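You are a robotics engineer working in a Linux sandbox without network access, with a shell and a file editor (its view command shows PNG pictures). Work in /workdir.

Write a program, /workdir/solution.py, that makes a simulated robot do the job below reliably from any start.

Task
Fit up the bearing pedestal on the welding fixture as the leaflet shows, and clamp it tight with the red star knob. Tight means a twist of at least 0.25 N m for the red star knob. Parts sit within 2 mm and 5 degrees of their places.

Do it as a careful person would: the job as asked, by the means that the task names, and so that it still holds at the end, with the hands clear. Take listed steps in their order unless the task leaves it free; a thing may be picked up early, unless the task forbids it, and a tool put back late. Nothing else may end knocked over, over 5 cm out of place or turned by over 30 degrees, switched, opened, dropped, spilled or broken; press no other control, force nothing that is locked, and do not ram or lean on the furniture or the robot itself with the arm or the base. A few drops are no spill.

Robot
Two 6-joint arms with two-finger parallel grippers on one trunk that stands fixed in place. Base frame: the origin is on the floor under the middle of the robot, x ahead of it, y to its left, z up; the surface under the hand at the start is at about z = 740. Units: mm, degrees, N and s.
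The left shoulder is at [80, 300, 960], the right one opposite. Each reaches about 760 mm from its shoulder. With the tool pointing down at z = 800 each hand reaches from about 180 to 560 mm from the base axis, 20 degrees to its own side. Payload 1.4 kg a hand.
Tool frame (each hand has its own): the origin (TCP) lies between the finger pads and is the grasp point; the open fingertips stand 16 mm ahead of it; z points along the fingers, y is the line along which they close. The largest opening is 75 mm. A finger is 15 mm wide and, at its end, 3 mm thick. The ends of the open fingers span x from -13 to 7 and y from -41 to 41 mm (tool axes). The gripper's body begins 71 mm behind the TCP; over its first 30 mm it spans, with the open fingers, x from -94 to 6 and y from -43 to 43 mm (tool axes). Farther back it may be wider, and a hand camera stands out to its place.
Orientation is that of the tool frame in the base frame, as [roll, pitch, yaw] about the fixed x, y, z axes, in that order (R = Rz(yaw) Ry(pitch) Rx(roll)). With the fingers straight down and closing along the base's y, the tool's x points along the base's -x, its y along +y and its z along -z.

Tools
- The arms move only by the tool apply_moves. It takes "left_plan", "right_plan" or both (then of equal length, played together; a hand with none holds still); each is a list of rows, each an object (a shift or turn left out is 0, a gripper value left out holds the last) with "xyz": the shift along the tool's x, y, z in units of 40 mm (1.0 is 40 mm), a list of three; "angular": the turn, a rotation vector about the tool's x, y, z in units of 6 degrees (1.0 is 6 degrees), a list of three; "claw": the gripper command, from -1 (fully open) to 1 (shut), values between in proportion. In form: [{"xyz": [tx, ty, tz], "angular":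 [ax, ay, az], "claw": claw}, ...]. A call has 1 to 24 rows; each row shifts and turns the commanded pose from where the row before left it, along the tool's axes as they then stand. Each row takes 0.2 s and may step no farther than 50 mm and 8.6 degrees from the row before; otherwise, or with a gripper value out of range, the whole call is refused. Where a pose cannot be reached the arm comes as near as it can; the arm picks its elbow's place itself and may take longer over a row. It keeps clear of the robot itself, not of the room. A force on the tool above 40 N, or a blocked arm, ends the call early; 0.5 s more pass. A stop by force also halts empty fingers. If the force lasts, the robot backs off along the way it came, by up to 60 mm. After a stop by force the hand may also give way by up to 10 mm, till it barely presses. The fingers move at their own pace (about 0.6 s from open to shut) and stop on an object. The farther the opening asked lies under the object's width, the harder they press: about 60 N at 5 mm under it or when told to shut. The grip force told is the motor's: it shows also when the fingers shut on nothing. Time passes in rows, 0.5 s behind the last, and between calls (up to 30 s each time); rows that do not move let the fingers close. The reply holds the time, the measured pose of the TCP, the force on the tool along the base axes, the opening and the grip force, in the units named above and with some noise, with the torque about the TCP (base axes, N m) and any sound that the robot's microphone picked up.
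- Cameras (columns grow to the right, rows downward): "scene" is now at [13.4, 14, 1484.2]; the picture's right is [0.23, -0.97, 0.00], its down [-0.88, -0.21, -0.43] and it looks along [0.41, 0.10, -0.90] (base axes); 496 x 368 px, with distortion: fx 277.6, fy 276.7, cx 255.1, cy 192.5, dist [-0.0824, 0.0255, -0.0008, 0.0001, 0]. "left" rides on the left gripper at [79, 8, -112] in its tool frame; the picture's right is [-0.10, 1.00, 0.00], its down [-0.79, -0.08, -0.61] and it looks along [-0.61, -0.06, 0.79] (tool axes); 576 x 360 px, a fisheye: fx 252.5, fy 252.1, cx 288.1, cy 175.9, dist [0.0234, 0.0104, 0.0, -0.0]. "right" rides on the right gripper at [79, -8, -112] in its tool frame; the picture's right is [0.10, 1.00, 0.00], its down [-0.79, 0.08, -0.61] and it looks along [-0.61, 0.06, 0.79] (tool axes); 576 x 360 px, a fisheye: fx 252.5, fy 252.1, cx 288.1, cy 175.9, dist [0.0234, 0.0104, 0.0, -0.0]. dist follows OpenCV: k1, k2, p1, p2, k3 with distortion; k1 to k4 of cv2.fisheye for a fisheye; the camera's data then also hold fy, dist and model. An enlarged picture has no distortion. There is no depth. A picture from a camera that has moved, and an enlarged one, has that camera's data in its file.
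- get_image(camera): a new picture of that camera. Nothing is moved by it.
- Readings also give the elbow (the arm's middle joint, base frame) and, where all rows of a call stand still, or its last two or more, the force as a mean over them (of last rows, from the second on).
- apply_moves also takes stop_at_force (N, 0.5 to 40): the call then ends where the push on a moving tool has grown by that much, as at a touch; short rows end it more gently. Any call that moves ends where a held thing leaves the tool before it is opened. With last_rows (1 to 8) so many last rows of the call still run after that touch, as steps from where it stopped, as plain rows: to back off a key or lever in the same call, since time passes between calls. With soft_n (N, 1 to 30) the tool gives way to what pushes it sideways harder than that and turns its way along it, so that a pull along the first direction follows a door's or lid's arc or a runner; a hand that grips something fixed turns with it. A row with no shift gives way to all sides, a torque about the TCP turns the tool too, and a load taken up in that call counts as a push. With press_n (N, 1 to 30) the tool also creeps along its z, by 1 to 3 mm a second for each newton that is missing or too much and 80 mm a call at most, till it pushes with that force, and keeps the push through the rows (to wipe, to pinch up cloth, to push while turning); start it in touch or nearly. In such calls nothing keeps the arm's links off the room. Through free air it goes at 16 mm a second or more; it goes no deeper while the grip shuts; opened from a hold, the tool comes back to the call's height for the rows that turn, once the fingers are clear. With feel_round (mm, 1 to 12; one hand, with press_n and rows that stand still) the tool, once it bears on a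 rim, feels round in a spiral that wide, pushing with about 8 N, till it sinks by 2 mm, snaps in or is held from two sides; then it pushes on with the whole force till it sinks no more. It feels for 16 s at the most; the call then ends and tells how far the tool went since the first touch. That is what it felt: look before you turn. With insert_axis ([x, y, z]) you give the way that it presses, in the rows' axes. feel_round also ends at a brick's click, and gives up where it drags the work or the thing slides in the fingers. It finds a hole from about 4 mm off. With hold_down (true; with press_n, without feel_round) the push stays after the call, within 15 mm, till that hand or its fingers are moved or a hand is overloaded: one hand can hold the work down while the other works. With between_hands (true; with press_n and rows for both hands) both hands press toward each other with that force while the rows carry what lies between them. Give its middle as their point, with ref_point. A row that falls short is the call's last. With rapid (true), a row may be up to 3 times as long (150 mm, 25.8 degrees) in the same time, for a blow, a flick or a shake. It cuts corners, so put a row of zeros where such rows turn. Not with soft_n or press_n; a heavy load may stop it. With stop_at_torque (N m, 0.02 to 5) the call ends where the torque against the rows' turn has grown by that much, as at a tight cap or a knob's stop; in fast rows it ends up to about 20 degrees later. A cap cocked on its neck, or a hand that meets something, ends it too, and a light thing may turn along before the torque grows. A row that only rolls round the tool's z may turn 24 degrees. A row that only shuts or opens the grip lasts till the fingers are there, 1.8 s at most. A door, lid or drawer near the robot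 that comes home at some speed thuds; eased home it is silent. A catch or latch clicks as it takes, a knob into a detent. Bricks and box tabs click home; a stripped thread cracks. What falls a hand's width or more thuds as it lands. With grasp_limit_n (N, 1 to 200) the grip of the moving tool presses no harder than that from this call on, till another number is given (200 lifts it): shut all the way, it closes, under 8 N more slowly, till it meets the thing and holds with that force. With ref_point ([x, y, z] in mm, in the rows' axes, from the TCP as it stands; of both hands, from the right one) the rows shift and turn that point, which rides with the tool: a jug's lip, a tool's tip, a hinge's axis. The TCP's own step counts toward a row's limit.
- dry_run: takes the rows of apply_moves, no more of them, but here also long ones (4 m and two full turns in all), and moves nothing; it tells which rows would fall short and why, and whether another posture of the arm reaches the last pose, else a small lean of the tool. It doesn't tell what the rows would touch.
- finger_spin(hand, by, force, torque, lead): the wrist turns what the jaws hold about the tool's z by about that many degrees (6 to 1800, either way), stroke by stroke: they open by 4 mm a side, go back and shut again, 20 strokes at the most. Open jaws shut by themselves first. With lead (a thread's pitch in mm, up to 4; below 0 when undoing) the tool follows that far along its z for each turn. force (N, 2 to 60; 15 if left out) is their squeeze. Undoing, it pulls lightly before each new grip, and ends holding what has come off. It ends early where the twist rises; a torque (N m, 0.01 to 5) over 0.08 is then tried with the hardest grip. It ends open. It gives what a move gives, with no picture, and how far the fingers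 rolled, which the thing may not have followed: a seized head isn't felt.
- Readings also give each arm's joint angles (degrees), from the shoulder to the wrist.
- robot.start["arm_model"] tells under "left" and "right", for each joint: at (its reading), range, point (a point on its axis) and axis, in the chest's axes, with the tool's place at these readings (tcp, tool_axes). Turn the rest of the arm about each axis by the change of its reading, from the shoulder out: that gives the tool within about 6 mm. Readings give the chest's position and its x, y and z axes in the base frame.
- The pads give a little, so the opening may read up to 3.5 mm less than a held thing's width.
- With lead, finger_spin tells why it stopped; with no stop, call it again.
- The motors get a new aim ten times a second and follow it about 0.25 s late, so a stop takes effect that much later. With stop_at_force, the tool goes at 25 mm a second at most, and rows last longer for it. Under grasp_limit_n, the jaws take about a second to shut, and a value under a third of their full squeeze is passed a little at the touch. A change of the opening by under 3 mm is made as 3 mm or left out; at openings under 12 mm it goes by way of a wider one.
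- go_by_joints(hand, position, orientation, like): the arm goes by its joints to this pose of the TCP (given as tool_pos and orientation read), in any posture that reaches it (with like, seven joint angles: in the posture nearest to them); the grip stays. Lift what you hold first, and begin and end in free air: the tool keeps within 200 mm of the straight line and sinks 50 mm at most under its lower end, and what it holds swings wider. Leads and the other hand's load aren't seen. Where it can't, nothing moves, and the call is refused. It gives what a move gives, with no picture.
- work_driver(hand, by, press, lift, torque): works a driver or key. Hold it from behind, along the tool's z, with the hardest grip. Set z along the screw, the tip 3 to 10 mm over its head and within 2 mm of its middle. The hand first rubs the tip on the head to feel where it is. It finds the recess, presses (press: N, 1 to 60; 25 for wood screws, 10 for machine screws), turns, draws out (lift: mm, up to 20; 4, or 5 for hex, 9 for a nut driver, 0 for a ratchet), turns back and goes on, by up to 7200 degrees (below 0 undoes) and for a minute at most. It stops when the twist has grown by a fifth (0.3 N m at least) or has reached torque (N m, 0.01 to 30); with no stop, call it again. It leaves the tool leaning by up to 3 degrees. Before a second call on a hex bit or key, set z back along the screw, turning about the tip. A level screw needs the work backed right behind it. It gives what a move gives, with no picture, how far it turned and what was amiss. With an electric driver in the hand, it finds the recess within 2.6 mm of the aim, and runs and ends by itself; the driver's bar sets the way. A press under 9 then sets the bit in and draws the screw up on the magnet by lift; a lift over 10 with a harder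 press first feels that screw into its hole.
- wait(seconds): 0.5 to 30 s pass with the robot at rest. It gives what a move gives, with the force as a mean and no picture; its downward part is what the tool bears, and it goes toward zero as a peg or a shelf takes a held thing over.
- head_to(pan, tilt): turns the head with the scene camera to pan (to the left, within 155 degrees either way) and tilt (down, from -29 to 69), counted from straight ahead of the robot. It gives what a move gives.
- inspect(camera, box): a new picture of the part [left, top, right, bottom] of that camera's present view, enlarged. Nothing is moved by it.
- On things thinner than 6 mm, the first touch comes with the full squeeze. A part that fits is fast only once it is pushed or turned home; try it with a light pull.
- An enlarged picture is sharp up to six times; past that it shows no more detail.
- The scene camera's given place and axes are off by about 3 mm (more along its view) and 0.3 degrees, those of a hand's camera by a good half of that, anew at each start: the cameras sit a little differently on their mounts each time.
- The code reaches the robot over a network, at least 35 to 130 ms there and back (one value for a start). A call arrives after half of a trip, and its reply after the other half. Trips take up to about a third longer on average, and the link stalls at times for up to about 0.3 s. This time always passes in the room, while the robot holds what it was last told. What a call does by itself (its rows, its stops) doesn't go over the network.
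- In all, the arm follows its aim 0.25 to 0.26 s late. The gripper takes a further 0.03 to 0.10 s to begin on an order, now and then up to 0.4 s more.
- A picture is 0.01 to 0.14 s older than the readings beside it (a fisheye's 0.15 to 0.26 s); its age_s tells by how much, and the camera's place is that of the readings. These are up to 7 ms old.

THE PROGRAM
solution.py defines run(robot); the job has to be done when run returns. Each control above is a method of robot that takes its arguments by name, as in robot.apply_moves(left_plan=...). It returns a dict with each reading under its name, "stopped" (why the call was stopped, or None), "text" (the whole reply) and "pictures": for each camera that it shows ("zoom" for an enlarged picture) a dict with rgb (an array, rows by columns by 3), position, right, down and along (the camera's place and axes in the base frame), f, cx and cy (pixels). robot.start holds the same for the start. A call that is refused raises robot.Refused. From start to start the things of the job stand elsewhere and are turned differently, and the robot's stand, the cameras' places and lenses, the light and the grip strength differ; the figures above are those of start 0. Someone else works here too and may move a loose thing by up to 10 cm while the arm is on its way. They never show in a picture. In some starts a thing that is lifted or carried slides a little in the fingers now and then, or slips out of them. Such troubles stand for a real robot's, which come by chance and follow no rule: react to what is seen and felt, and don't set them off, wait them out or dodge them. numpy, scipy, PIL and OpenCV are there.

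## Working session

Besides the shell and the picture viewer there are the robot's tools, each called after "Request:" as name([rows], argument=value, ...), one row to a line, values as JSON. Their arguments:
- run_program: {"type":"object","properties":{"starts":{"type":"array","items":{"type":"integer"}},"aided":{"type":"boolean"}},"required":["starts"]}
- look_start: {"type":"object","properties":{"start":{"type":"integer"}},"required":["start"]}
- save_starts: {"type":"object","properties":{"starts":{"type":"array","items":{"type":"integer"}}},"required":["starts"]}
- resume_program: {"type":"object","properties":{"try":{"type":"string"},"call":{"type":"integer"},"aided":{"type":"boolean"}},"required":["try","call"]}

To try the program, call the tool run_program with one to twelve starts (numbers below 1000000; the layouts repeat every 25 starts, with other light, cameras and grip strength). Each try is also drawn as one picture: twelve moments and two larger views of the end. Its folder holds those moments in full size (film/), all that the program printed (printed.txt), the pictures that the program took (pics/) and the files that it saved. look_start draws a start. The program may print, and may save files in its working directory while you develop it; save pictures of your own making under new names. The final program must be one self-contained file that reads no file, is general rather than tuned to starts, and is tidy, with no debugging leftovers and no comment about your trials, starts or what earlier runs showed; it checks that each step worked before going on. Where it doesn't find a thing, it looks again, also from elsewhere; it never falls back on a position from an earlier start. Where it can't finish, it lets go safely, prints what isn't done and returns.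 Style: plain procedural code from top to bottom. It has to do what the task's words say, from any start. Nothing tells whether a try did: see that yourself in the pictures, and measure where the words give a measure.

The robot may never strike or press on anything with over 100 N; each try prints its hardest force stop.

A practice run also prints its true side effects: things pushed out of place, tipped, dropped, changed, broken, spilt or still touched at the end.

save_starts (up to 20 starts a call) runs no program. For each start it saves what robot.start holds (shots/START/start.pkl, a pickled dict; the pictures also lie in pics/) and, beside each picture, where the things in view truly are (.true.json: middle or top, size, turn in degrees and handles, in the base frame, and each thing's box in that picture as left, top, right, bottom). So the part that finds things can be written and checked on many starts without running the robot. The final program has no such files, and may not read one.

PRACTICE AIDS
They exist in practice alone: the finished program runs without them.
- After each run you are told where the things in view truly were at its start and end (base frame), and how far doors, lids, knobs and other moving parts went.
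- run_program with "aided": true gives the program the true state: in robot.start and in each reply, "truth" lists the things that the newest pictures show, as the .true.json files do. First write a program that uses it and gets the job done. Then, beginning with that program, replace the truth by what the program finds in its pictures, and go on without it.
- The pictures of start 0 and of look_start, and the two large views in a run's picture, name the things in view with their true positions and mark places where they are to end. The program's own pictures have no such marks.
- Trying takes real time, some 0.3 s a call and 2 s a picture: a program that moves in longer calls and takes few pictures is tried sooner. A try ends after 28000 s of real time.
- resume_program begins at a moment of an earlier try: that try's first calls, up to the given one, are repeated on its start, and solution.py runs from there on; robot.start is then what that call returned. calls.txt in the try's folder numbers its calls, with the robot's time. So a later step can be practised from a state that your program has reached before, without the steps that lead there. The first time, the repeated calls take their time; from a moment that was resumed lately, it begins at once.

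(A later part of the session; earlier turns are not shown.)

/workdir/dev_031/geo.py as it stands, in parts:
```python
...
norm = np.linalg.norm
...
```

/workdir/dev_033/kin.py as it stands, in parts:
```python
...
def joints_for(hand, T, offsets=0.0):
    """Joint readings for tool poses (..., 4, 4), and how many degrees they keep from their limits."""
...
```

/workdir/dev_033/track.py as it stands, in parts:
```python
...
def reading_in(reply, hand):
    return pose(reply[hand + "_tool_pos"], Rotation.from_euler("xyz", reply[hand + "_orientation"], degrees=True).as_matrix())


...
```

```bash
cd /workdir/dev; cat seek.py job.py
```

```text
# ---------------------------------------------------------------- looking for things

# The part of the table that is searched: ahead of the robot at first, and then as counted from the fixture.
AHEAD, AROUND = np.array([(250, 750), (-500, 500)]), np.array([(-280, 185), (-560, 600)])


def survey(robot, pan=0):
    """A sharp picture of the whole work area from the head, and the camera's pose."""
    for hand in SIDE:
        park(robot, hand)
    take_in(robot.head_to(pan=pan, tilt=58))
    lens = robot.get_image(camera="scene")["pictures"]["scene"]
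    eye = camera_pose(lens)
    tiles = [close_up(robot, "scene", lens, eye, [(x + a, y + b, TABLE) for a in (-155, 155) for b in (-225, 225)])
             for x in (330, 590) for y in (360, -50, -460)]
    return stitched(tiles), eye


def find_in_survey(name, model, attitudes, pic, eye, heights):
    screens = placed(solids_except() + fittings() + STAND, inv(eye))
    area = AROUND + where["fixture"][:2, 3:] if "fixture" in where else AHEAD
    return find(pic, eye, model, COLOUR[name], PERIOD[name], attitudes, area, heights, screens, uncovered(pic, screens))


def note(name, pic, eye):
    """Looks for a thing that stands on the table and notes where it is, with the plates that wait in it."""
    waiting = HOMES.get(name, {})
    model = MODEL[name] + [solid for part, home in waiting.items() for solid in placed(MODEL[part], home)]
    fits = find_in_survey(name, model, [FLAT], pic, eye, relief([]))
    say('spot', name, [round(float(m), 2) for m, _ in fits[:3]], fits and np.r_[fits[0][1][:3, 3], yaw_of(fits[0][1])])
    if fits and fits[0][0] > 0.7:
        T = fits[0][1]
        if name == "fixture":
            believe(name, flat_pose(*T[:2, 3], TABLE + FIXTURE_HEIGHT, yaw_of(T) % 180 - 180), np.zeros((6, 6)))
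        else:
            believe(name, flat_pose(*T[:2, 3], TABLE, yaw_of(T)), spread_of((3, 3, 0.4), (0.1, 0.1, 1.5)))
        for part, home in waiting.items():
            believe(part, where[name] @ home, spread_of((3, 3, 0.4), (2.5 if name == "rack" else 0.1, 0.1, 1.5)))


def find_everything(robot):
    """Finds the things from the head, which turns a little to look again for any of the large ones."""
    for pan in (0, -12, 12):
        pic, eye = survey(robot, pan)
        for name in ("fixture", "rack", "rest", "pin holder", "tip holder", "tray", "knob", "pad", "first pin", "second pin", "boss"):
            if name not in where:
                note(name, pic, eye)
        if all(name in where for name in ("fixture", "rack", "rest")):
            break
    if "fixture" not in where:
        raise Impasse("the fixture is nowhere to be seen")


def ground():
    """What a fallen part may have come to rest on."""
    return cv2.erode(relief(solids_except()), np.ones((3, 3)))


def weigh(name, guesses, pics, eye, screens):
    """Fits a part from each guess. Gives the length of edge that speaks for each fit, its share and its pose."""
    fits = []
    twins = [middle_of(other, where[other]) for other in where if MODEL[other] is MODEL[name]]
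    for T in guesses:
        spread = spread_of((1.5, 1.5, 2), 4, level_axes(name, T))
        seen_as, _, share = locate(pics, MODEL[name], inv(eye) @ T, spread, screens)
        length = len(visible_edges(pics[0], MODEL[name], seen_as, screens)[0]) * 5 * norm(seen_as[:3, 3]) / pics[0]["f"]
        if length > 2 * size_of(MODEL[name]) and all(norm(middle_of(name, eye @ seen_as) - twin) > 10 for twin in twins):
            fits.append((length * (share - 0.3), share, eye @ seen_as))
    return fits


def examine(robot, hand, name, spot):
    """Searches a hand camera's view round a spot for a part that may lie anyhow, and makes sure of it in close-ups."""
    look(robot, hand)
    pic, eye = robot.get_image(camera=hand)["pictures"][hand], true_camera(hand)
    screens, size = screens_for(name, eye), size_of(MODEL[name])
    attitudes = ATTITUDES[name] + [lean @ ATTITUDES[name][-1] for lean in LEANS if COLOUR[name] == STEEL]
    fits = find(pic, eye, MODEL[name], COLOUR[name], PERIOD[name], attitudes, spot[:2, None] + (-100, 100), ground(),
                screens, np.ones(pic["rgb"].shape[:2], np.uint8))
    usual = home_of(name) + [raised(where["fixture"] @ SEATS[name], height) for height in (0, *RIMS[name])]
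    guesses = [T for merit, T in fits[:12] if merit > 0.4] + [T for T in usual if norm(T[:2, 3] - spot[:2]) < 70]
    fits = []
    while guesses and max([share for _, share, _ in fits], default=0) < 0.7:
        near = [norm(middle_of(name, T)[:2] - middle_of(name, guesses[0])[:2]) < size / 2 for T in guesses]
        group, guesses = list(itertools.compress(guesses, near)), list(itertools.compress(guesses, np.logical_not(near)))
        zoom = close_up(robot, hand, pic, eye, np.vstack([outline_of(name, T, 6) for T in group]))
        fits += weigh(name, group, [zoom, pic], eye, screens)
    say('EXAMINE', name, spot, [(round(e), round(s, 2), round(lean_of(T)), middle_of(name, T).round().tolist()) for e, s, T in distinct(fits, size, 4)])
    fits = [fit for fit in fits if fit[1] > 0.58]
    if not fits:
        return False
    T = max(fits, key=lambda fit: fit[0])[2]
    if PERIOD[name] == 0 and lean_of(T) > 8:
        T = T @ flat_pose(0, 0, 0, np.degrees(np.arctan2(-T[2, 0], T[2, 1])))
    believe(name, T, spread_of(2.0, 2.0, level_axes(name, T)))
    look(robot, hand, {name: None})
    return True


def spots_to_search(robot, name):
    """Where to look for a lost part, and from how many sides: where it last was, where the head sees its like, all over."""
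    if name in last_seen:
        yield last_seen[name], 2
    pic, eye = survey(robot)
    hints = [middle_of(name, T) for merit, T in find_in_survey(name, MODEL[name], ATTITUDES[name], pic, eye, ground())
             if merit > 0.5]
    for k, hint in enumerate(hints[:8]):
        if all(norm(hint - earlier) > 60 for earlier in hints[:k]):
            yield hint, 2
    origin = last_seen.get(name, where["fixture"][:3, 3])
    yield origin, 5
    grid = carry(where["fixture"], [(x, y, 0) for x in range(-480, 481, 160) for y in (-200, -40, 120)])
    for place in sorted(grid, key=lambda place: norm(place - origin)):
        yield place, 1


def seek(robot, name):
    """Looks for a part with the hands' cameras till it is found."""
    for spot, sides in spots_to_search(robot, name):
        ring = np.vstack([circle(radius, *spot[:2], 12) for radius in (20, 60)])
        ring = np.column_stack([ring, height_at(ground(), ring) + 8])
        for hand, T in viewpoints(list(SIDE), ring, solids_except())[:sides]:
            take_view(robot, hand, T)
            if examine(robot, hand, name, spot):
                return
    raise Impasse(f"the {name} is nowhere to be seen")
# ---------------------------------------------------------------- handling the parts

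# How far the arm gives, unseen by its readings, for each newton that presses on the tool.
GIVE = 0.12
# The opening under which the fingers hold nothing.
EMPTY = 2.0
# How far the aim may run ahead of the tool, which keeps the forces light.
LEAD = np.array([7, 7, 7, 3, 3, 3])


def height_over(T, target):
    return T[2, 3] - target[2, 3]


def lead_of(hand, point):
    return gap(true_tool(hand) @ point, true_tool(hand, aim_of(hand)) @ point).clip(-LEAD, LEAD)


def line_up(robot, hand, point, goal, tolerance):
    """Brings a frame that rides with the tool to its goal, going by the readings."""
    goal = leaned(hand, goal, point)
    for _ in range(4):
        miss = gap(true_tool(hand) @ point, goal)
        if norm(miss[:2]) < tolerance and abs(miss[2]) < 1.5 and norm(miss[3:]) < 1.2:
            break
        glide(robot, hand, shifted(goal, lead_of(hand, point)) @ inv(point), 6, touching=True)


def aside(target, attempt):
    """The place to aim at in each further attempt, on a spiral round the target."""
    return pose(0.5 * np.sqrt(attempt) * np.array([np.cos(2.4 * attempt), np.sin(2.4 * attempt), 0])) @ target


def work_down(robot, hand, point, target, rim, bottom, attempt=0):
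    """Lowers a frame that rides with the tool past a rim to a height over its target. Tells whether it got there.

    It keeps to its line by the readings and stops at a light push, which may be a little firmer in each attempt."""
    lead, height, idle = lead_of(hand, point), height_over(true_tool(hand) @ point, target), 0
    for _ in range(40):
        level = max(height - (6 if height > rim - 3 or idle else 10), bottom - 0.5 - 2 * idle)
        goal = shifted(leaned(hand, raised(target, level), point), lead) @ inv(point)
        if steer(robot, hand, line_to(hand, [goal], 2.5), touching=True):
            raise Setback(f"the {hand} hand was stopped on its way down")
        now, push = true_tool(hand) @ point, arms[hand]["force"][2]
        before, height = height, height_over(now, target) + GIVE * max(push, 0)
        idle = idle + 1 if height > before - 1.5 else 0
        caught = push > min(5 + attempt, 12) or idle > 2
        miss = gap(now, leaned(hand, raised(target, height_over(now, target)), point))
        say('    down', round(height, 1), 'done' if height < bottom + (2.5 if caught or idle else 1.2) else f'stuck {int(caught)}', 'miss', miss[[0, 1, 5]], 'lead', lead[:3], 'F', arms[hand]['force'])
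        if height < bottom + (2.5 if caught or idle else 1.2):
            return True
        if caught:
            break
        lead = (lead + np.r_[0.8 * miss[:2], 0.8 * (level - height), 0.5 * miss[3:]]).clip(-LEAD, LEAD)
    return False


def try_down(robot, hand, point, target, rim, bottom, attempt):
    """Lines up, clear of a rim that is near, and works down. Where it catches, it eases off again."""
    target, height = aside(target, attempt), height_over(true_tool(hand) @ point, target)
    level = rim + 4 if rim - 2 < height < rim + 9 else max(height, 3)
    line_up(robot, hand, point, raised(target, level), 0.7 if bottom < rim else 3.0)
    if work_down(robot, hand, point, target, rim, bottom, attempt):
        return True
    deep = arms[hand]["holds"] and height_over(true_tool(hand) @ point, target) < rim - 6
    glide(robot, hand, raised(true_tool(hand), 1 if deep else 6), 4, touching=True)
    return False


def take_hold(robot, name, plan):
    hand, arm = plan["hand"], arms[plan["hand"]]
    set_opening(robot, hand, 0)
    say('gripped', name, arm['opening'], gap(true_tool(hand), where[name] @ plan["tool"]))
    if not max(plan["width"] - 7, EMPTY) < arm["opening"] < plan["width"] + 3:
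        raise Setback(f"the fingers missed the {name}")
    held = inv(true_tool(hand)) @ where[name]
    arm.update(holds=name, grip=plan)
    believe(name, held, spread_of(1.5, (1.5, 3, 1.5), inv(held)))


def let_go(robot, hand):
    """Eases a firm push, and opens the fingers."""
    arm, name = arms[hand], arms[hand]["holds"]
    if arm["force"][2] > 8:
        eased_off = raised(true_tool(hand, aim_of(hand)), min(arm["force"][2] / 2 - 2.5, 5))
        steer(robot, hand, line_to(hand, [eased_off], 3))
    T, width = place_of(name), arm["opening"]
    set_opening(robot, hand, arm["grip"]["opening"])
    if arm["opening"] < width + 1:
        set_opening(robot, hand, width + 4)
    arm.update(holds=None, aim=None)
    believe(name, T, spread_of(1.0, 1.0))


def check_grip(robot, hand, others=None, focus=None):
    """Looks at how a part lies in the hand, and at other things."""
    name = arms[hand]["holds"]
    found = look(robot, hand, {**(others or {}), name: sliding(name)}, focus)
    if found[name] is False and not look(robot, hand, {name: sliding(name)})[name]:
        raise Setback(f"the {name} does not show in the hand")
    return found


def misfit(name):
    """How far a part is from its seat: sideways, in height, and in degrees."""
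    miss = inv(where["fixture"] @ SEATS[name]) @ place_of(name)
    askew = abs((yaw_of(miss) + 90) % 180 - 90) if PERIOD[name] == 180 else 0.0
    return np.array([norm(miss[:2, 3]), abs(miss[2, 3]), max(lean_of(miss), askew)])


def seated(name):
    """Whether a part is in its place; for the knob, whether it is on the stud."""
    return name in where and (misfit(name) < (4.5, RIMS[name][0] + 2 if name == "knob" else 2.5, 4.5)).all()


def nearly_in(name):
    return (misfit(name) < (12, RIMS[name][0] + 10, 25)).all()


def will_settle(name, attempts):
    """Whether a part that binds is so far in that its own weight may take it home, once the fingers let it go."""
    rims = RIMS[name]
    level = rims[-1] - 6 if attempts < 5 else min(rims[0] - 6, rims[-1] + 5)
    return attempts > 0 and (misfit(name) < (4.5, level, 8)).all()


def pick(robot, name, plan):
    hand, grip = plan["hand"], plan["tool"]
    tips = carry(where[name] @ grip, edge_points(fingers(plan["opening"]), 5))[:, 2].min()
    top = outline_of(name, where[name])[:, 2].max() - tips
    park(robot, OTHER[hand])
    travel(robot, hand, raised(where[name] @ grip, max(LIFT, top + 14)), plan["opening"])
    make_out(robot, hand, name, shoved(name))
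    travel(robot, hand, raised(where[name] @ grip, top + 14))
    for attempt in range(8):
        if look(robot, hand, {name: shoved(name)})[name] is False:
            raise Setback(f"the {name} has moved")
        if attempt == 0:
            work_down(robot, hand, np.eye(4), where[name] @ grip, top, top + 4)
        if try_down(robot, hand, np.eye(4), where[name] @ grip, top, 0, attempt):
            break
    else:
        balked.append(where[name] @ grip)
        raise Setback(f"the fingers did not get round the {name}")
    line_up(robot, hand, np.eye(4), where[name] @ grip, 2.0)
    take_hold(robot, name, plan)
    glide(robot, hand, raised(true_tool(hand), 7 if nearly_in(name) else LIFT), 6)
    check_grip(robot, hand)


def seat_of(name, height):
    """A held part's seat, as the parts that take it up at that height really stand."""
    seat = where["fixture"] @ SEATS[name]
    hosts = [host for host, below in HOSTS.get(name, {}).items() if height <= below]
    seen = [gap(seat, nearest_turn(host, where[host], where["fixture"] @ SEATS[host]) @ inv(SEATS[host]) @ SEATS[name])
            for host in hosts]
    return nearest_turn(name, shifted(seat, np.mean(seen, 0) * (1, 1, 0, 0, 0, 1)) if seen else seat, place_of(name))


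def sight(robot, hand, rim):
    """Looks at a held part over a rim on the way to its seat, and tells its pose in that seat."""
    name = arms[hand]["holds"]
    focus = np.vstack([outline_of(name, T, 8) for T in (place_of(name), raised(seat_of(name, rim), rim - 5))])
    hosts = {host: LEANING if host in SIDE_PLATES else None for host in HOSTS.get(name, {})}
    found = check_grip(robot, hand, {"fixture": None, **hosts}, focus)
    for host in hosts if name == "first web" and misfit(name)[1] > RIMS[name][0] else ():
        if found[host] is False:
            forget(host)
        if not seated(host):
            raise Setback(f"the {host} no longer stands right")
    say('  over', name, rim, gap(place_of(name), raised(seat_of(name, rim), rim)))
    return seat_of(name, rim)


def withdraw(robot, hand):
    """Lets go, rises, and looks at how the part stands."""
    name, grip = arms[hand]["holds"], arms[hand]["grip"]
    let_go(robot, hand)
    if grip["opening"] < grip["width"] + 4:
        left_at = where[name]
        glide(robot, hand, raised(true_tool(hand), 9), 3)
        look(robot, hand, {name: UNSETTLED})
        say('  cling?', name, round(height_over(where[name], left_at), 1), arms[hand]['opening'])
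        if height_over(where[name], left_at) > 2.5:
            take_hold(robot, name, grip)
            raise Setback(f"the {name} clung to the fingers")
    glide(robot, hand, raised(true_tool(hand), LIFT), 5)
    make_out(robot, hand, name, UNSETTLED + LEANING * (name in SIDE_PLATES))


def put_in(robot, name, plan):
    """Lowers a held part into its seat, rim by rim, sighting it anew before each attempt."""
    hand, rims = plan["hand"], RIMS[name]
    if not nearly_in(name):
        travel(robot, hand, raised(plan["target"], rims[0] + 16) @ inv(where[name]))
    attempts = [0] * len(rims)
    for _ in range(24):
        k = sum(rim > misfit(name)[1] + 2 for rim in rims[:-1])
        target = sight(robot, hand, rims[k])
        if seated(name) or will_settle(name, attempts[-1]):
            return withdraw(robot, hand)
        near = height_over(place_of(name), target) < rims[k] + 9
        bottom = [*np.add(rims, 4.5), 0][k + near]
        got_there = try_down(robot, hand, where[name], target, rims[k], bottom, attempts[k])
        attempts[k] += near or not got_there
    balked.append(target @ inv(where[name]))
    raise Setback(f"the {name} would not go in")


def put_down(robot, hand, target):
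    """Sets a held part on the table, on the rest, or into its slot in the rack."""
    name = arms[hand]["holds"]
    slot = 14.0 if name in HOMES["rack"] and lean_of(target) < 10 else 0.0
    travel(robot, hand, raised(target, slot + 25) @ inv(where[name]))
    look(robot, hand, {name: sliding(name)})
    if slot == 0:
        work_down(robot, hand, where[name], target, 0, -4)
        return withdraw(robot, hand)
    work_down(robot, hand, where[name], target, slot, slot + 5)
    for attempt in range(10):
        look(robot, hand, {name: sliding(name)})
        if try_down(robot, hand, where[name], nearest_turn(name, home_of(name)[0], target), slot, 0, attempt):
            return withdraw(robot, hand)
    balked.append(target @ inv(where[name]))
    raise Setback(f"the {name} would not go into the rack")
```

```bash
cd /workdir/dev; cat knob.py top.py dbg.py; cat /tmp/inject.py
```

```text
# ---------------------------------------------------------------- the knob

# The twist to tighten to, in N m as read: the task's 0.25 with room for the friction in the readings.
TWIST = 0.7


def turn_knob(robot, hand, angle, pace, sink=0.0, **options):
    """Turns the held knob clockwise about the stud."""
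    axis, start = where["fixture"], true_tool(hand, aim_of(hand))
    n = int(np.ceil(angle / pace))
    poses = [raised(axis @ flat_pose(0, 0, 0, -angle * k / n) @ inv(axis) @ start, -sink * k / n) for k in range(1, n + 1)]
    return steer(robot, hand, list(joints_to_reach(hand, np.array(poses))[0]), touching=True, **options)


def knob_height(hand):
    return height_over(place_of("knob"), where["fixture"] @ SEATS["knob"]) + GIVE * arms[hand]["force"][2]


def holds_fast(robot, hand):
    """Tries the knob with a light pull."""
    low = knob_height(hand)
    for _ in range(8):
        steer(robot, hand, line_to(hand, [raised(true_tool(hand, aim_of(hand)), 3)], 3), touching=True)
        say('  pull', round(low, 1), round(knob_height(hand), 1), arms[hand]['force'])
        if knob_height(hand) > low + 5:
            return False
        if arms[hand]["force"][2] < -10:
            break
    return True


def start_knob(robot, plan):
    """Sets the knob on the stud and turns it till the thread has taken."""
    hand, rim = plan["hand"], RIMS["knob"][0]
    for _ in range(5):
        travel(robot, hand, raised(plan["target"], rim + 16) @ inv(where["knob"]))
        target = sight(robot, hand, rim)
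        work_down(robot, hand, where["knob"], target, rim, rim + 4.5)
        target = sight(robot, hand, rim)
        line_up(robot, hand, where["knob"], raised(target, rim + 4), 0.7)
        work_down(robot, hand, where["knob"], target, rim, rim - 6)
        say('  on stud', knob_height(hand), gap(place_of("knob"), target))
        turn_knob(robot, hand, 60, 4, 1.0)
        if holds_fast(robot, hand):
            return
    raise Setback("the knob's thread would not take")


def plan_stroke(hands):
    """The grip on the knob from which one of these hands can turn it farthest and best, and how far that is."""
    options, maps = [g for g in GRIPS["knob"] if g["opening"] > 60], clearance_maps("knob")
    cost = np.array([access(hand, where["knob"] @ ALL_ROUND, options, 0, maps) for hand in hands])
    worst = np.maximum.accumulate([np.roll(cost, k, 1)[:, ::6] for k in range(13)])
    merit = np.minimum(np.arange(13), np.arange(13) / 2 + 3)[:, None, None, None] - worst - [g["cost"] for g in options]
    merit[0] = -np.inf
    if not np.isfinite(merit.max()):
        raise Setback("the knob cannot be turned")
    steps, h, start, k = np.unravel_index(merit.argmax(), merit.shape)
    return dict(options[k], hand=hands[h], tool=ALL_ROUND[6 * start] @ options[k]["tool"], angle=10.0 * steps)


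def tighten(robot, hand):
    """Turns on in small steps. Tells whether the knob holds against a firm twist and lags behind the aim."""
    firm = 0
    for _ in range(12):
        turn_knob(robot, hand, 3, 1)
        lag = gap(true_tool(hand, aim_of(hand)), true_tool(hand))[5]
        say('    twist', arms[hand]['torque'], 'lag', round(lag, 1))
        firm = firm + 1 if arms[hand]["torque"][2] > TWIST and lag > 2.5 else 0
        if firm == 2:
            return True
    return False


def screw_down(robot):
    """Turns the knob, stroke by stroke, till it is tight."""
    plan = plan_stroke(list(SIDE))
    hand = plan["hand"]
    park(robot, OTHER[hand])
    travel(robot, hand, raised(where["knob"] @ plan["tool"], 30), plan["opening"])
    make_out(robot, hand, "knob", UNSETTLED)
    travel(robot, hand, raised(where["knob"] @ plan["tool"], 20))
    line_up(robot, hand, np.eye(4), raised(where["knob"] @ plan["tool"], 20), 3.0)
    for stroke in range(60):
        if stroke % 2 == 0 and not look(robot, hand, {"fixture": None, "knob": spread_of((0.1, 0.1, 1), (0.1, 0.1, 8))})["knob"]:
            raise Setback("the knob does not show on the stud")
        glide(robot, hand, where["knob"] @ plan["tool"])
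        line_up(robot, hand, np.eye(4), where["knob"] @ plan["tool"], 1.5)
        say('  stroke', stroke, hand, 'h', round(misfit("knob")[1], 2), describe(true_tool(hand)), plan['angle'])
        height, before = where["knob"][2, 3], yaw_of(where["knob"])
        take_hold(robot, "knob", plan)
        stopped = turn_knob(robot, hand, plan["angle"], 5, plan["angle"] / 240, stop_at_torque=0.35)
        if stopped and tighten(robot, hand):
            withdraw(robot, hand)
            if misfit("knob")[1] > 3:
                raise Setback("the knob binds before it bears on the pad")
            return
        let_go(robot, hand)
        yaw = yaw_of(where["knob"])
        T = flat_pose(*where["fixture"][:2, 3], height - (before - yaw) % 360 / 240, yaw)
        believe("knob", T, spread_of((0.3, 0.3, 0.5), (0.3, 0.3, 2)))
        plan = plan_stroke([hand])
    raise Setback("the knob would not come tight")
# ---------------------------------------------------------------- the job

STEPS = [*SEATS, "tightening"]
fitted = []


def share_out_pins():
    """Gives each pin the hole that it is easier to take it to."""
    pins, costs = ("first pin", "second pin"), []
    for _ in range(2):
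        costs.append(sum(min(best_transfer(pin, GRIPS[pin], clearance_maps(pin))["cost"], 50) for pin in pins))
        if len(costs) == 1 or costs[0] < costs[1]:
            where[pins[0]], where[pins[1]] = where[pins[1]], where[pins[0]]


def fit(robot, name):
    """Takes a part to its place, or a step nearer to it. Tells whether it is in its place."""
    if name == "tightening":
        screw_down(robot)
        say('SEATED?', name, misfit("knob"))
        return True
    for missing in [part for part in SEATS if part not in where]:
        seek(robot, missing)
    if seated(name):
        return True
    plan = plan_transfer(name)
    if not np.isfinite(plan["cost"]):
        forget(name)
        raise Setback(f"the {name} cannot be reached")
    say('PLAN', name, plan['hand'], describe(where[name] @ plan['tool']), describe(plan['target'] @ plan['tool']), round(plan['cost'], 1), plan['width'], plan['opening'], plan['direct'], where[name][:3, 3], round(lean_of(where[name])), round(lean_of(plan['target'])))
    pick(robot, name, plan)
    if not plan["direct"]:
        put_down(robot, plan["hand"], plan["target"])
    elif name == "knob":
        start_knob(robot, plan)
        withdraw(robot, plan["hand"])
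    else:
        put_in(robot, name, plan)
    say('SEATED?', name, misfit(name), (inv(where["fixture"] @ SEATS[name]) @ where[name])[:3, 3])
    return seated(name)


def note_slips(robot):
    """Forgets a part that has left the fingers, and grows less sure of what it may have fallen on."""
    take_in(robot.wait(seconds=2))
    for name in [arm["holds"] for arm in arms.values() if arm["holds"] and arm["opening"] < EMPTY]:
        print(f"The {name} has slipped out of the fingers.")
        forget(name)
        for other in where:
            if other not in ("fixture", *fitted) and norm(where[other][:2, 3] - last_seen[name][:2]) < 160:
                doubt[SLOT[other], SLOT[other]] += roundly(other, shoved(other))


def free_hands(robot):
    """After a setback: sets down what is still held, and lifts the hands clear."""
    for _ in range(5):
        try:
            note_slips(robot)
            for hand, arm in arms.items():
                if seated(arm["holds"]):
                    withdraw(robot, hand)
                elif arm["holds"]:
                    put_down(robot, hand, resting_place(hand))
                elif not arm["parked"]:
                    set_opening(robot, hand, min(arm["opening"] + 4, 75))
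                    glide(robot, hand, raised(true_tool(hand), LIFT), 6)
            return
        except Setback as setback:
            print(f"Trying again: {setback}.")
    raise Impasse("the hands cannot be freed")


def assemble(robot):
    rounds = dict.fromkeys(STEPS, 0)
    while True:
        unsteady = ["knob"] if "first web" in fitted else SIDE_PLATES
        fitted[:] = [name for name in fitted if name not in unsteady or seated(name)]
        name = next((name for name in STEPS if name not in fitted), None)
        if name is None:
            return
        rounds[name] += 1
        if rounds[name] > 12:
            raise Impasse(f"nothing has worked for the {name}")
        try:
            if fit(robot, name):
                fitted.append(name)
        except Setback as setback:
            print(f"Trying again: {setback}.")
            free_hands(robot)


def stand_down(robot):
    """Lowers what is still held onto whatever is under it, lets go, and takes both hands out of the way."""
    for hand, arm in arms.items():
        try:
            if arm["holds"]:
                work_down(robot, hand, np.eye(4), raised(true_tool(hand), -300), 0, 0)
                let_go(robot, hand)
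            park(robot, hand)
        except Setback as setback:
            print(f"Left standing: {setback}.")


def run(robot):
    begin_tracking(robot.start)
    try:
        find_everything(robot)
        for hand in SIDE:
            calibrate(robot, hand)
            park(robot, hand)
        if "first pin" in where and "second pin" in where:
            share_out_pins()
        assemble(robot)
    except (Setback, Impasse, robot.Refused) as trouble:
        print(f"Giving up: {trouble}.")
    stand_down(robot)
    left = [name for name in STEPS if name not in fitted]
    print(f"Not done: {', '.join(left)}." if left else "The pedestal is fitted up and clamped.")

# ================= development only
import pickle, time
np.set_printoptions(precision=2, suppress=True, linewidth=200)
D = dict(n=0, log=[], t=0, calls=0, verbose=1, shots=[])
def describe(T):
    z=T[:3,2];y=T[:3,1];h=np.degrees(np.arctan2(-y[0],y[1]));t=np.degrees(np.arctan2(z[0]*np.cos(np.radians(h))+z[1]*np.sin(np.radians(h)),-z[2]));return round(h),round(t)
def say(*a, hush=False):
    if not hush: print(f"[{D['calls']}]", *a)
class Spy:
    def __init__(s, robot): s.r = robot; s.start = robot.start; s.Refused = robot.Refused
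    def __getattr__(s, k):
        def call(**kw):
            r = getattr(s.r, k)(**kw); D['calls'] += k != 'dry_run'; D['last'] = r
            if k not in ('get_image', 'inspect'): D.setdefault('trace', []).append((D['calls'], k, kw, {a: b for a, b in r.items() if a not in ('pictures', 'truth')}))
            if r.get('stopped'): say('STOP', r['stopped'])
            if k not in ('get_image', 'inspect', 'dry_run'):
                D['moved'] = r
                for w in ('thud', 'click', 'crack', 'sound', 'heard'):
                    if w in r['text']: say('SOUND', [l for l in r['text'].split('\n') if w in l]); break
            return r
        return call
_observe = observe
def observe(hand, name, pics, upset=None, least=0.5):
    if len(pics) > 1:
        D['log'].append(dict(call=D['calls'], hand=hand, name=name, upset=upset, where=dict(where), doubt=doubt.astype(np.float32),
            arms={h: {k: (v.copy() if hasattr(v, 'copy') else v) for k, v in a.items() if k != 'lens'} for h, a in arms.items()},
            pic=(pics[0]['position'], pics[0]['f'], pics[0]['cx'])))
    found = _observe(hand, name, pics, upset, least)
    if found is None: say('  hidden', name, hush=len(pics) < 2)
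    if len(pics) > 1:
        pic, eye = pics[0], true_camera(hand); S = inv(eye) @ place_of(name)
        if 'dbg' not in pic: pic['dbg'] = (255 * (pic['rgb'] / 255.) ** .7).astype(np.uint8); pic['no'] = D['calls']
        for u in project(pic, carry(S, visible_edges(pic, MODEL[name], S, screens_for(name, eye), 4.0)[0])):
            pic['dbg'][int(round(u[1])), int(round(u[0]))] = (0, 255, 0) if found else (255, 0, 0)
        cv2.imwrite(f"v{pic['no']:04d}.jpg", pic['dbg'][::-1, ::-1, ::-1], [1, 92])
    return found
def checkpoint(tag, extra=None):
    pickle.dump((arms, where, doubt, D['calls'], list(fitted)), open(f'cp_{D["calls"]}.pkl', 'wb')); say('CHECKPOINT', tag, 't', round(D['moved']['t']), 'real', round(time.time() - D['t0']))
def restore(path):
    a, w, d, D['calls'], f = pickle.load(open(path, 'rb')); arms.update(a); where.update(w); doubt[:] = d; fitted[:] = f
D['t0'] = time.time()
_fit = fit
def fit(robot, name):
    if 'moved' in D: checkpoint(name)
    D['fails'] = D.get('fails', 0) + 1
    if D['fails'] > len(fitted) + 7 + D.get('spare', 0): raise SystemError('too many')
    return _fit(robot, name)
_survey = survey
def survey(robot, pan=0):
    pic, eye = _survey(robot, pan); pickle.dump((pic, eye, dict(where)), open(f'survey_{D["calls"]}.pkl', 'wb')); return pic, eye
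_run = run
def run(robot):
    robot = Spy(robot)
    try:
        if RESUME:
            restore(RESUME); assemble(robot)
            stand_down(robot)
        else: _run(robot)
    except SystemError as e: print('ABORT', e)
    finally: pickle.dump(D['log'], open('looks.pkl', 'wb')); pickle.dump(D.get('trace'), open('trace.pkl', 'wb'))
    print('.' * 3000, 'END', D['calls'], 'real', round(time.time() - D['t0']), 'fitted', len(fitted))
RESUME = None
# development only: lets chosen parts go in mid-move, to exercise the recovery
D['spare'] = 22
_steer = steer
def steer(robot, hand, way, touching=False, **options):
    if 'drops' not in D:
        D['rng'] = rng = np.random.default_rng(int(abs(sum(robot.start['left_joint angles']) * 1e3 + robot.start['pictures']['scene']['f'] * 1e4)) + SALT)
        D['drops'] = {str(rng.choice(group)): int(rng.choice([1, 2, 3, 4], p=[.45, .2, .3, .05])) for group in GROUPS}
        say('DROPS', D['drops'])
    name = arms[hand]['holds']
    if name in D['drops'] and len(way) > 3 and not touching:
        D['drops'][name] -= 1
        if D['drops'][name] <= 0:
            del D['drops'][name]
            k = int(D['rng'].integers(len(way) // 3, len(way)))
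            _steer(robot, hand, way[:k])
            say('DROP', name, place_of(name)[:3, 3], 'fixture', where['fixture'][:2, 3])
            set_opening(robot, hand, min(arms[hand]['opening'] + (3 if arms[hand]['grip']['width'] == 47 else 8), 75)); set_opening(robot, hand, 0)
            return 'left'
    return _steer(robot, hand, way, touching, **options)
GROUPS = [('first side plate', 'second side plate'), ('first web', 'second web'), ('boss', 'boss', 'pad'), ('knob',)]
SALT = 0
```

```bash
cd /workdir; cat /tmp/bm.py; cat dev/off.py; cat dev/cases.py; cat dev/ev.sh dev/ev2.sh dev/show.sh; ls /tmp/cases | head -120 | tr '\n' ' '; ls runs | tail -30 | tr '\n' ' '; df -h /workdir /tmp
```

```text
exec(open('/workdir/dev/off.py').read())
import os
def novel(pic, eye, screens):
    free = uncovered(pic, [s for s in screens if norm(corners_of(s), axis=1).max() < 200])
    for other in where:
        seen_as = inv(eye) @ where[other]
        u, v = np.round(project(pic, carry(seen_as, visible_edges(pic, MODEL[other], seen_as, screens, 1.0)[0]))).astype(int).T
        free[v, u] = 0
    return cv2.erode(free, np.ones((5, 5)))
def hue_share(name, pic, eye, T, screens):
    middle = middle_of(name, T)
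    P = carry(inv(eye), middle + 0.75 * (carry(T, edge_points(MODEL[name], 5)) - middle))
    P = P[~hidden(screens, np.zeros(3), P)]
    if not len(P): return 0,(0,0,0)
    likeness(pic, COLOUR[name])
    at = project(pic, P)[None].astype(np.float32)
    h=np.array([cv2.remap(x, at, None, cv2.INTER_NEAREST)[0] for x in pic['hues']]).T
    z=(h[:,:2]-COLOUR[name][0][:2])/COLOUR[name][1][:2]
    return (norm(z,axis=1)<2.5).mean(), np.median(h,0)
def gen(c,mode):
    name,pic,eye,screens=c['name'],c['pic'],c['eye'],c['screens']
    attitudes = ATTITUDES[name] + [lean @ ATTITUDES[name][-1] for lean in LEANS if COLOUR[name] == STEEL]
    if mode=='old':
        return find(pic, eye, MODEL[name], COLOUR[name], PERIOD[name], attitudes, c['spot'][:2, None] + (-100, 100), ground(), screens, np.ones(pic["rgb"].shape[:2], np.uint8))
    area=np.clip(c['spot'][:2, None] + (-170, 170),*(AROUND+where['fixture'][:2,3:]).T[:,:,None])
    return find(pic, eye, MODEL[name], COLOUR[name], PERIOD[name], attitudes, area, ground(), screens, novel(pic,eye,screens))
if __name__=='__main__':
  begin_tracking(pickle.load(open('/workdir/shots/0/start.pkl','rb')))
  mode=sys.argv[1];os.makedirs(f'/tmp/fits_{mode}',exist_ok=True)
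  for f in sorted(glob.glob('/tmp/cases/*'+(sys.argv[3] if len(sys.argv)>3 else '')+'*'))[eval(sys.argv[2])]:
    c=pickle.load(open(f,'rb'));where.clear();where.update(c['where']);t0=time.time();name=c['name']
    fits=gen(c,mode);tag=f.split('/')[-1][:-4]
    pickle.dump(fits,open(f'/tmp/fits_{mode}/{tag}.pkl','wb'))
    hit=[k for k,(m,T) in enumerate(fits) if norm(middle_of(name,T)-c['true'])<9]
    wrong=[m for m,T in fits if norm(middle_of(name,T)-c['true'])>25]
    print(tag,'rank',hit[0] if hit else 'MISS',f"m {fits[hit[0]][0]:.2f}" if hit else '',f"w {max(wrong,default=0):.2f}",'d',round(np.abs(c['true']-c['spot'])[:2].max()),'tilt',c['tilt'],f'{time.time()-t0:.0f}s',flush=True)
# offline: the library plus loaders for a run's pictures
import re,glob,json,pickle,time
_s=''.join(open(f'/workdir/dev/{f}.py').read()+'\n\n' for f in 'head geo edge models kin track find plan move seek job knob top'.split())
def say(*a,**k):
    if VERB: print(*a)
VERB=0
exec(_s)
import sys; sys.path.insert(0,'/workdir/dev')
from mont import mont,gam
np.set_printoptions(precision=2,suppress=True,linewidth=200)
def load_pic(f):
    p=json.load(open(f[:-4]+'.json')); p['rgb']=cv2.imread(f)[:,:,::-1].copy(); return p
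def restore(path):
    a,w,d,n,f=pickle.load(open(path,'rb'))[:5]; arms.update(a); where.clear(); where.update(w); doubt[:]=d; fitted[:]=f
def overlay(pic,model,S,scr=(),im=None,col=(0,255,0)):
    im=gam(pic['rgb'],.7) if im is None else im
    for u in project(pic,carry(S,visible_edges(pic,model,S,scr,3.0)[0])): im[int(round(u[1])),int(round(u[0]))]=col
    return im
def describe(T):
    z=T[:3,2];y=T[:3,1];h=np.degrees(np.arctan2(-y[0],y[1]));t=np.degrees(np.arctan2(z[0]*np.cos(np.radians(h))+z[1]*np.sin(np.radians(h)),-z[2]));return round(h),round(t)
import glob
def nth(run,k): return sorted(glob.glob(f'/workdir/runs/{run}/survey_*.pkl'),key=lambda f:int(f.split('_')[-1][:-4]))[k]
CASES=[('025_start13',1,'first pin',(594,67,753)),('025_start15',1,'foot plate',(463,217,762)),('025_start29',1,'foot plate',(423,216,763)),
('027_start12',1,'foot plate',(457,-56,763)),('027_start14',1,'second side plate',(422,1,788)),('027_start16',1,'second pin',(222,-302,752)),
('027_start18',1,'boss',(385,243,751)),('027_start18',2,'pad',(241,-218,745)),('027_start51',1,'foot plate',(374,219,763)),('027_start57',1,'second side plate',(560,-259,775)),
('027_start55',1,'pad',(589,-192,745)),('027_start55',2,'knob',(375,106,753))]
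#!/bin/bash
# events per start of a run
for d in /workdir/runs/$1_start*; do echo "=== ${d##*/}"; grep -E 'Trying|Giving|STOP|SOUND|ABORT|slipped|Traceback|Error|Not done|FOUND|DROP ' $d/printed.txt | grep -v 'torque grew' | cut -c1-${2:-130} | uniq; done
#!/bin/bash
# story of a start: ev2.sh RUN_START [width]
grep -E 'Trying|Giving|STOP|ABORT|slipped|Traceback|Error|Not done|DROP |EXAMINE|PLAN|SEATED' /workdir/runs/$1/printed.txt | sed -n '/DROP /,$p' | grep -v 'torque grew' | sed 's/np.float64//g; s/\.0\([],]\)/\1/g; s/  */ /g; s/; the commanded.*//' | cut -c1-${2:-130} | uniq
show () 
{ 
    echo "=== $1";
    awk -v a=$2 -v b=$3 '{ if (match($0,/^\[[0-9]+\]/)) n=substr($0,2,RLENGTH-2)+0; if (n>=a && n<=b) print }' runs/$1/printed.txt | grep -v '^\.\.\.' | cut -c1-${4:-150}
}
028_20_boss.pkl 028_20_first-side-plate.pkl 028_20_foot-plate.pkl 028_20_knob.pkl 028_20_pad.pkl 028_20_second-pin.pkl 030_21_boss.pkl 030_21_first-pin.pkl 030_21_foot-plate.pkl 030_21_knob.pkl 030_21_second-web.pkl 030_22_boss.pkl 030_22_first-pin.pkl 030_22_foot-plate.pkl 030_22_knob.pkl 030_22_pad.pkl 030_22_second-side-plate.pkl 030_23_boss.pkl 030_23_first-pin.pkl 030_23_first-side-plate.pkl 030_23_foot-plate.pkl 030_23_knob.pkl 030_23_pad.pkl 030_24_first-pin.pkl 030_24_foot-plate.pkl 030_24_knob.pkl 030_24_pad.pkl 030_24_second-web.pkl 030_26_boss.pkl 030_26_first-pin.pkl 030_26_foot-plate.pkl 030_26_knob.pkl 030_26_pad.pkl 030_26_second-web.pkl 030_27_boss.pkl 030_27_first-pin.pkl 030_27_first-web.pkl 030_27_foot-plate.pkl 030_28_boss.pkl 030_28_first-pin.pkl 030_28_knob.pkl 030_28_pad.pkl 030_28_second-web.pkl 030_28_top-plate.pkl 030_33_boss.pkl 030_33_first-pin.pkl 030_33_foot-plate.pkl 030_33_knob.pkl 030_33_pad.pkl 030_33_second-side-plate.pkl 030_35_boss.pkl 030_35_first-web.pkl 030_35_foot-plate.pkl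 030_35_second-pin.pkl 030_37_boss.pkl 030_37_foot-plate.pkl 030_37_pad.pkl 030_37_second-pin.pkl 030_37_second-web.pkl 031_13_131_second-pin.pkl 031_14_54_first-pin.pkl 031_21_179_second-pin.pkl 031_21_63_first-pin.pkl 032_13_655_knob.pkl 032_19_166_foot-plate.pkl 032_4_88_first-pin.pkl 032_51_635_knob.pkl 032_57_478_top-plate.pkl 032_57_574_top-plate.pkl 032_6_485_foot-plate.pkl 033_12_96_second-pin.pkl 033_17_104_second-pin.pkl 033_18_515_first-web.pkl 033_4_494_top-plate.pkl 033_4_666_pad.pkl 033_9_58_first-pin.pkl 034_60_220_first-side-plate.pkl 034_61_265_second-side-plate.pkl 034_61_653_pad.pkl 034_61_725_knob.pkl 034_63_290_second-side-plate.pkl 034_63_457_second-web.pkl 034_64_267_first-side-plate.pkl 034_64_805_knob.pkl 034_65_356_second-side-plate.pkl 034_65_499_second-web.pkl 034_65_56_first-pin.pkl 034_65_683_second-web.pkl 034_66_115_second-pin.pkl 034_66_451_first-web.pkl 034_66_681_pad.pkl 034_66_764_knob.pkl 034_68_294_second-side-plate.pkl 034_68_469_second-web.pkl 034_68_597_top-plate.pkl 034_68_693_boss.pkl 034_68_701_boss.pkl 034_68_803_boss.pkl 034_68_97_second-pin.pkl 034_70_225_first-side-plate.pkl 034_70_377_first-web.pkl 034_70_401_first-web.pkl 034_73_321_second-side-plate.pkl 034_73_334_second-side-plate.pkl 034_73_342_second-side-plate.pkl 034_74_210_first-side-plate.pkl 034_74_221_first-side-plate.pkl 034_74_232_first-side-plate.pkl 032_start16 032_start18 032_start19 032_start2 032_start29 032_start4 032_start51 032_start54 032_start57 032_start6 033_start12 033_start17 033_start18 033_start2 033_start22 033_start29 033_start4 033_start54 033_start6 033_start9 034_start60 034_start61 034_start63 034_start64 034_start65 034_start66 034_start68 034_start70 034_start73 034_start74 Filesystem      Size  Used Avail Use% Mounted on
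/dev/vda        252G   12G   70G  14% /
/dev/vda        252G   12G   70G  14% /
```

```bash
cd /workdir; join <(sort /tmp/b_old.txt | awk '{print $1, $3, ($3=="MISS"?"-":$5), ($3=="MISS"?$5:$7)}') <(sort /tmp/b_new.txt | cut -d' ' -f1,3-) | awk '$2!="0" || $5!="0"' ; wc -l /tmp/b_*.txt; ls /tmp/fits_new | wc -l; python3 -c "
import pickle
c=pickle.load(open('/tmp/cases/034_65_499_second-web.pkl','rb'));print(c.keys(), c['pic'].keys())
c=pickle.load(open('/tmp/cases/030_21_boss.pkl','rb'));print(c.keys(), c['pic'].keys())"; ls /tmp/*.py
```

```text
028_20_boss 2 1.00 1.15 0 m 1.00 w 0.51 d 5 tilt 0 3s
028_20_first-side-plate MISS - 0.90 MISS w 0.94 d 25 tilt 55 32s
030_21_first-pin MISS - 1.08 MISS w 1.08 d 191 tilt 75 4s
030_21_second-web 1 0.99 1.09 0 m 1.00 w 0.92 d 67 tilt 90 59s
030_22_boss MISS - 0.87 4 m 0.76 w 0.35 d 16 tilt 90 3s
030_22_second-side-plate 1 0.82 0.86 11 m 0.78 w 0.95 d 7 tilt 0 34s
030_28_second-web MISS - 1.10 MISS w 0.93 d 2 tilt 0 85s
030_33_boss 5 0.59 1.06 0 m 0.92 w 0.47 d 28 tilt 90 4s
030_33_second-side-plate MISS - 0.82 MISS w 0.82 d 5 tilt 0 46s
030_37_second-web 1 1.06 1.10 0 m 1.04 w 0.00 d 29 tilt 121 76s
032_57_478_top-plate 0 0.97 0.92 1 m 0.97 w 0.99 d 24 tilt None 62s
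033_18_515_first-web MISS - 1.02 MISS w 0.84 d 6 tilt None 53s
034_60_220_first-side-plate MISS - 0.89 2 m 0.81 w 0.92 d 25 tilt None 30s
034_61_265_second-side-plate MISS - 0.79 MISS w 1.00 d 0 tilt None 29s
034_63_290_second-side-plate MISS - 0.89 1 m 0.91 w 0.96 d 3 tilt None 35s
034_65_356_second-side-plate MISS - 0.76 MISS w 0.88 d 1 tilt None 41s
034_65_499_second-web MISS - 0.84 MISS w 0.89 d 9 tilt None 63s
   87 /tmp/b_new.txt
  108 /tmp/b_old.txt
  195 total
87
dict_keys(['name', 'pic', 'eye', 'screens', 'where', 'spot', 'true', 'tilt', 'zooms', 'hand']) dict_keys(['position', 'right', 'down', 'along', 'f', 'cx', 'cy', 'fy', 'dist', 'model', 'age_s', 'rgb'])
dict_keys(['name', 'pic', 'eye', 'screens', 'where', 'spot', 'true', 'tilt', 'zooms', 'hand']) dict_keys(['position', 'right', 'down', 'along', 'f', 'cx', 'cy', 'fy', 'dist', 'model', 'age_s', 'rgb'])
/tmp/b.py
/tmp/bl.py
/tmp/bm.py
/tmp/c.py
/tmp/d.py
/tmp/drop.py
/tmp/exp.py
/tmp/f.py
/tmp/fit.py
/tmp/g.py
/tmp/inject.py
/tmp/ln.py
/tmp/m.py
/tmp/mk.py
/tmp/mm.py
/tmp/p.py
/tmp/pm.py
/tmp/q4.py
/tmp/q5.py
/tmp/r.py
/tmp/r2.py
/tmp/s.py
/tmp/sf.py
/tmp/sl.py
/tmp/sol.py
/tmp/t.py
/tmp/t2.py
/tmp/tr.py
/tmp/u.py
/tmp/v.py
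/tmp/w.py
/tmp/x.py
```

```bash
cd /workdir; (OMP_NUM_THREADS=1 python3 /tmp/bm.py new 'slice(87,None)' >> /tmp/b_new.txt 2>&1 &) ; cat > /tmp/st.py <<'E'
exec(open('/workdir/dev/off.py').read())
rows=[]
for f in sorted(glob.glob('/workdir/runs/03*_start*/trace.pkl')):
    tr=pickle.load(open(f,'rb'))
    if not tr: continue
    for n,k,kw,r in tr:
        if k!='apply_moves': continue
        h='left' if 'left_plan' in kw else 'right'
        q=joints_for(h,reading_in(r,h))[0]
        st=bool(r.get('stopped')) and 'torque' not in r['stopped'] and 'left the' not in r['stopped'] and 'slip' not in r['stopped']
        rows.append((*q,st,norm(r[h+'_ft_force']),h=='left'))
        if st: print(f.split('/')[-2],n,h,q.round(),np.round(r[h+'_tool_pos']),r['stopped'][:70])
np.save('/tmp/st.npy',np.array(rows,float))
E
OMP_NUM_THREADS=1 python3 /tmp/st.py | cut -c1-190 | tail -70
```

```text
030_start37 234 right [-43.  32.  68.  70.  94.   5.] [ 357. -585.  958.] stopped in row 22 (right hand): the arm was blocked; the commanded pos
032_start4 729 right [ 32.  43.  57.  77.  78. -73.] [445. -65. 924.] stopped in row 10 (right hand): the force on the tool passed its limit
032_start4 744 right [ 32.  43.  57.  78.  78. -85.] [450. -64. 924.] stopped in row 9 (right hand): the force on the tool passed its limit 
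032_start54 679 right [ 32.  42.  58.  76.  78. -74.] [447. -64. 924.] stopped in row 9 (right hand): the force on the tool passed its limit 
032_start54 695 right [ 32.  43.  58.  77.  77. -95.] [457. -60. 922.] stopped in row 7 (right hand): the force on the tool passed its limit 
032_start6 135 left [ 33.  67.  40.  48.  95. -15.] [560.   8. 814.] stopped in row 6 (left hand): the arm was blocked (hand on something o
032_start6 474 right [  6.  59.  62.  45.  34. -80.] [ 572. -131.  825.] stopped in row 4 (right hand): the arm was blocked (hand on something 
034_start60 316 right [-61.  38. 103.  44.  54.  77.] [ 349. -546.  832.] stopped in row 6 (right hand): the force on the tool passed its limit 
034_start60 404 right [-59.  50.  99.  40.  55.  76.] [ 359. -542.  770.] stopped in row 7 (right hand): the force on the tool passed its limit 
034_start60 414 right [-59.  45.  97.  49.  54.  73.] [ 357. -537.  813.] stopped in row 4 (right hand): the force on the tool passed its limit 
034_start60 420 right [-59.  42.  96.  52.  55.  73.] [ 357. -544.  834.] stopped in row 5 (right hand): the force on the tool passed its limit 
034_start60 426 right [-59.  42.  97.  51.  55.  73.] [ 357. -543.  834.] stopped in row 5 (right hand): the force on the tool passed its limit 
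034_start60 432 right [-59.  42.  97.  51.  55.  73.] [ 356. -544.  834.] stopped in row 5 (right hand): the force on the tool passed its limit 
034_start60 438 right [-59.  42.  96.  52.  55.  73.] [ 356. -545.  834.] stopped in row 5 (right hand): the force on the tool passed its limit 
034_start60 444 right [-59.  42.  96.  52.  55.  73.] [ 355. -545.  833.] stopped in row 5 (right hand): the force on the tool passed its limit 
```

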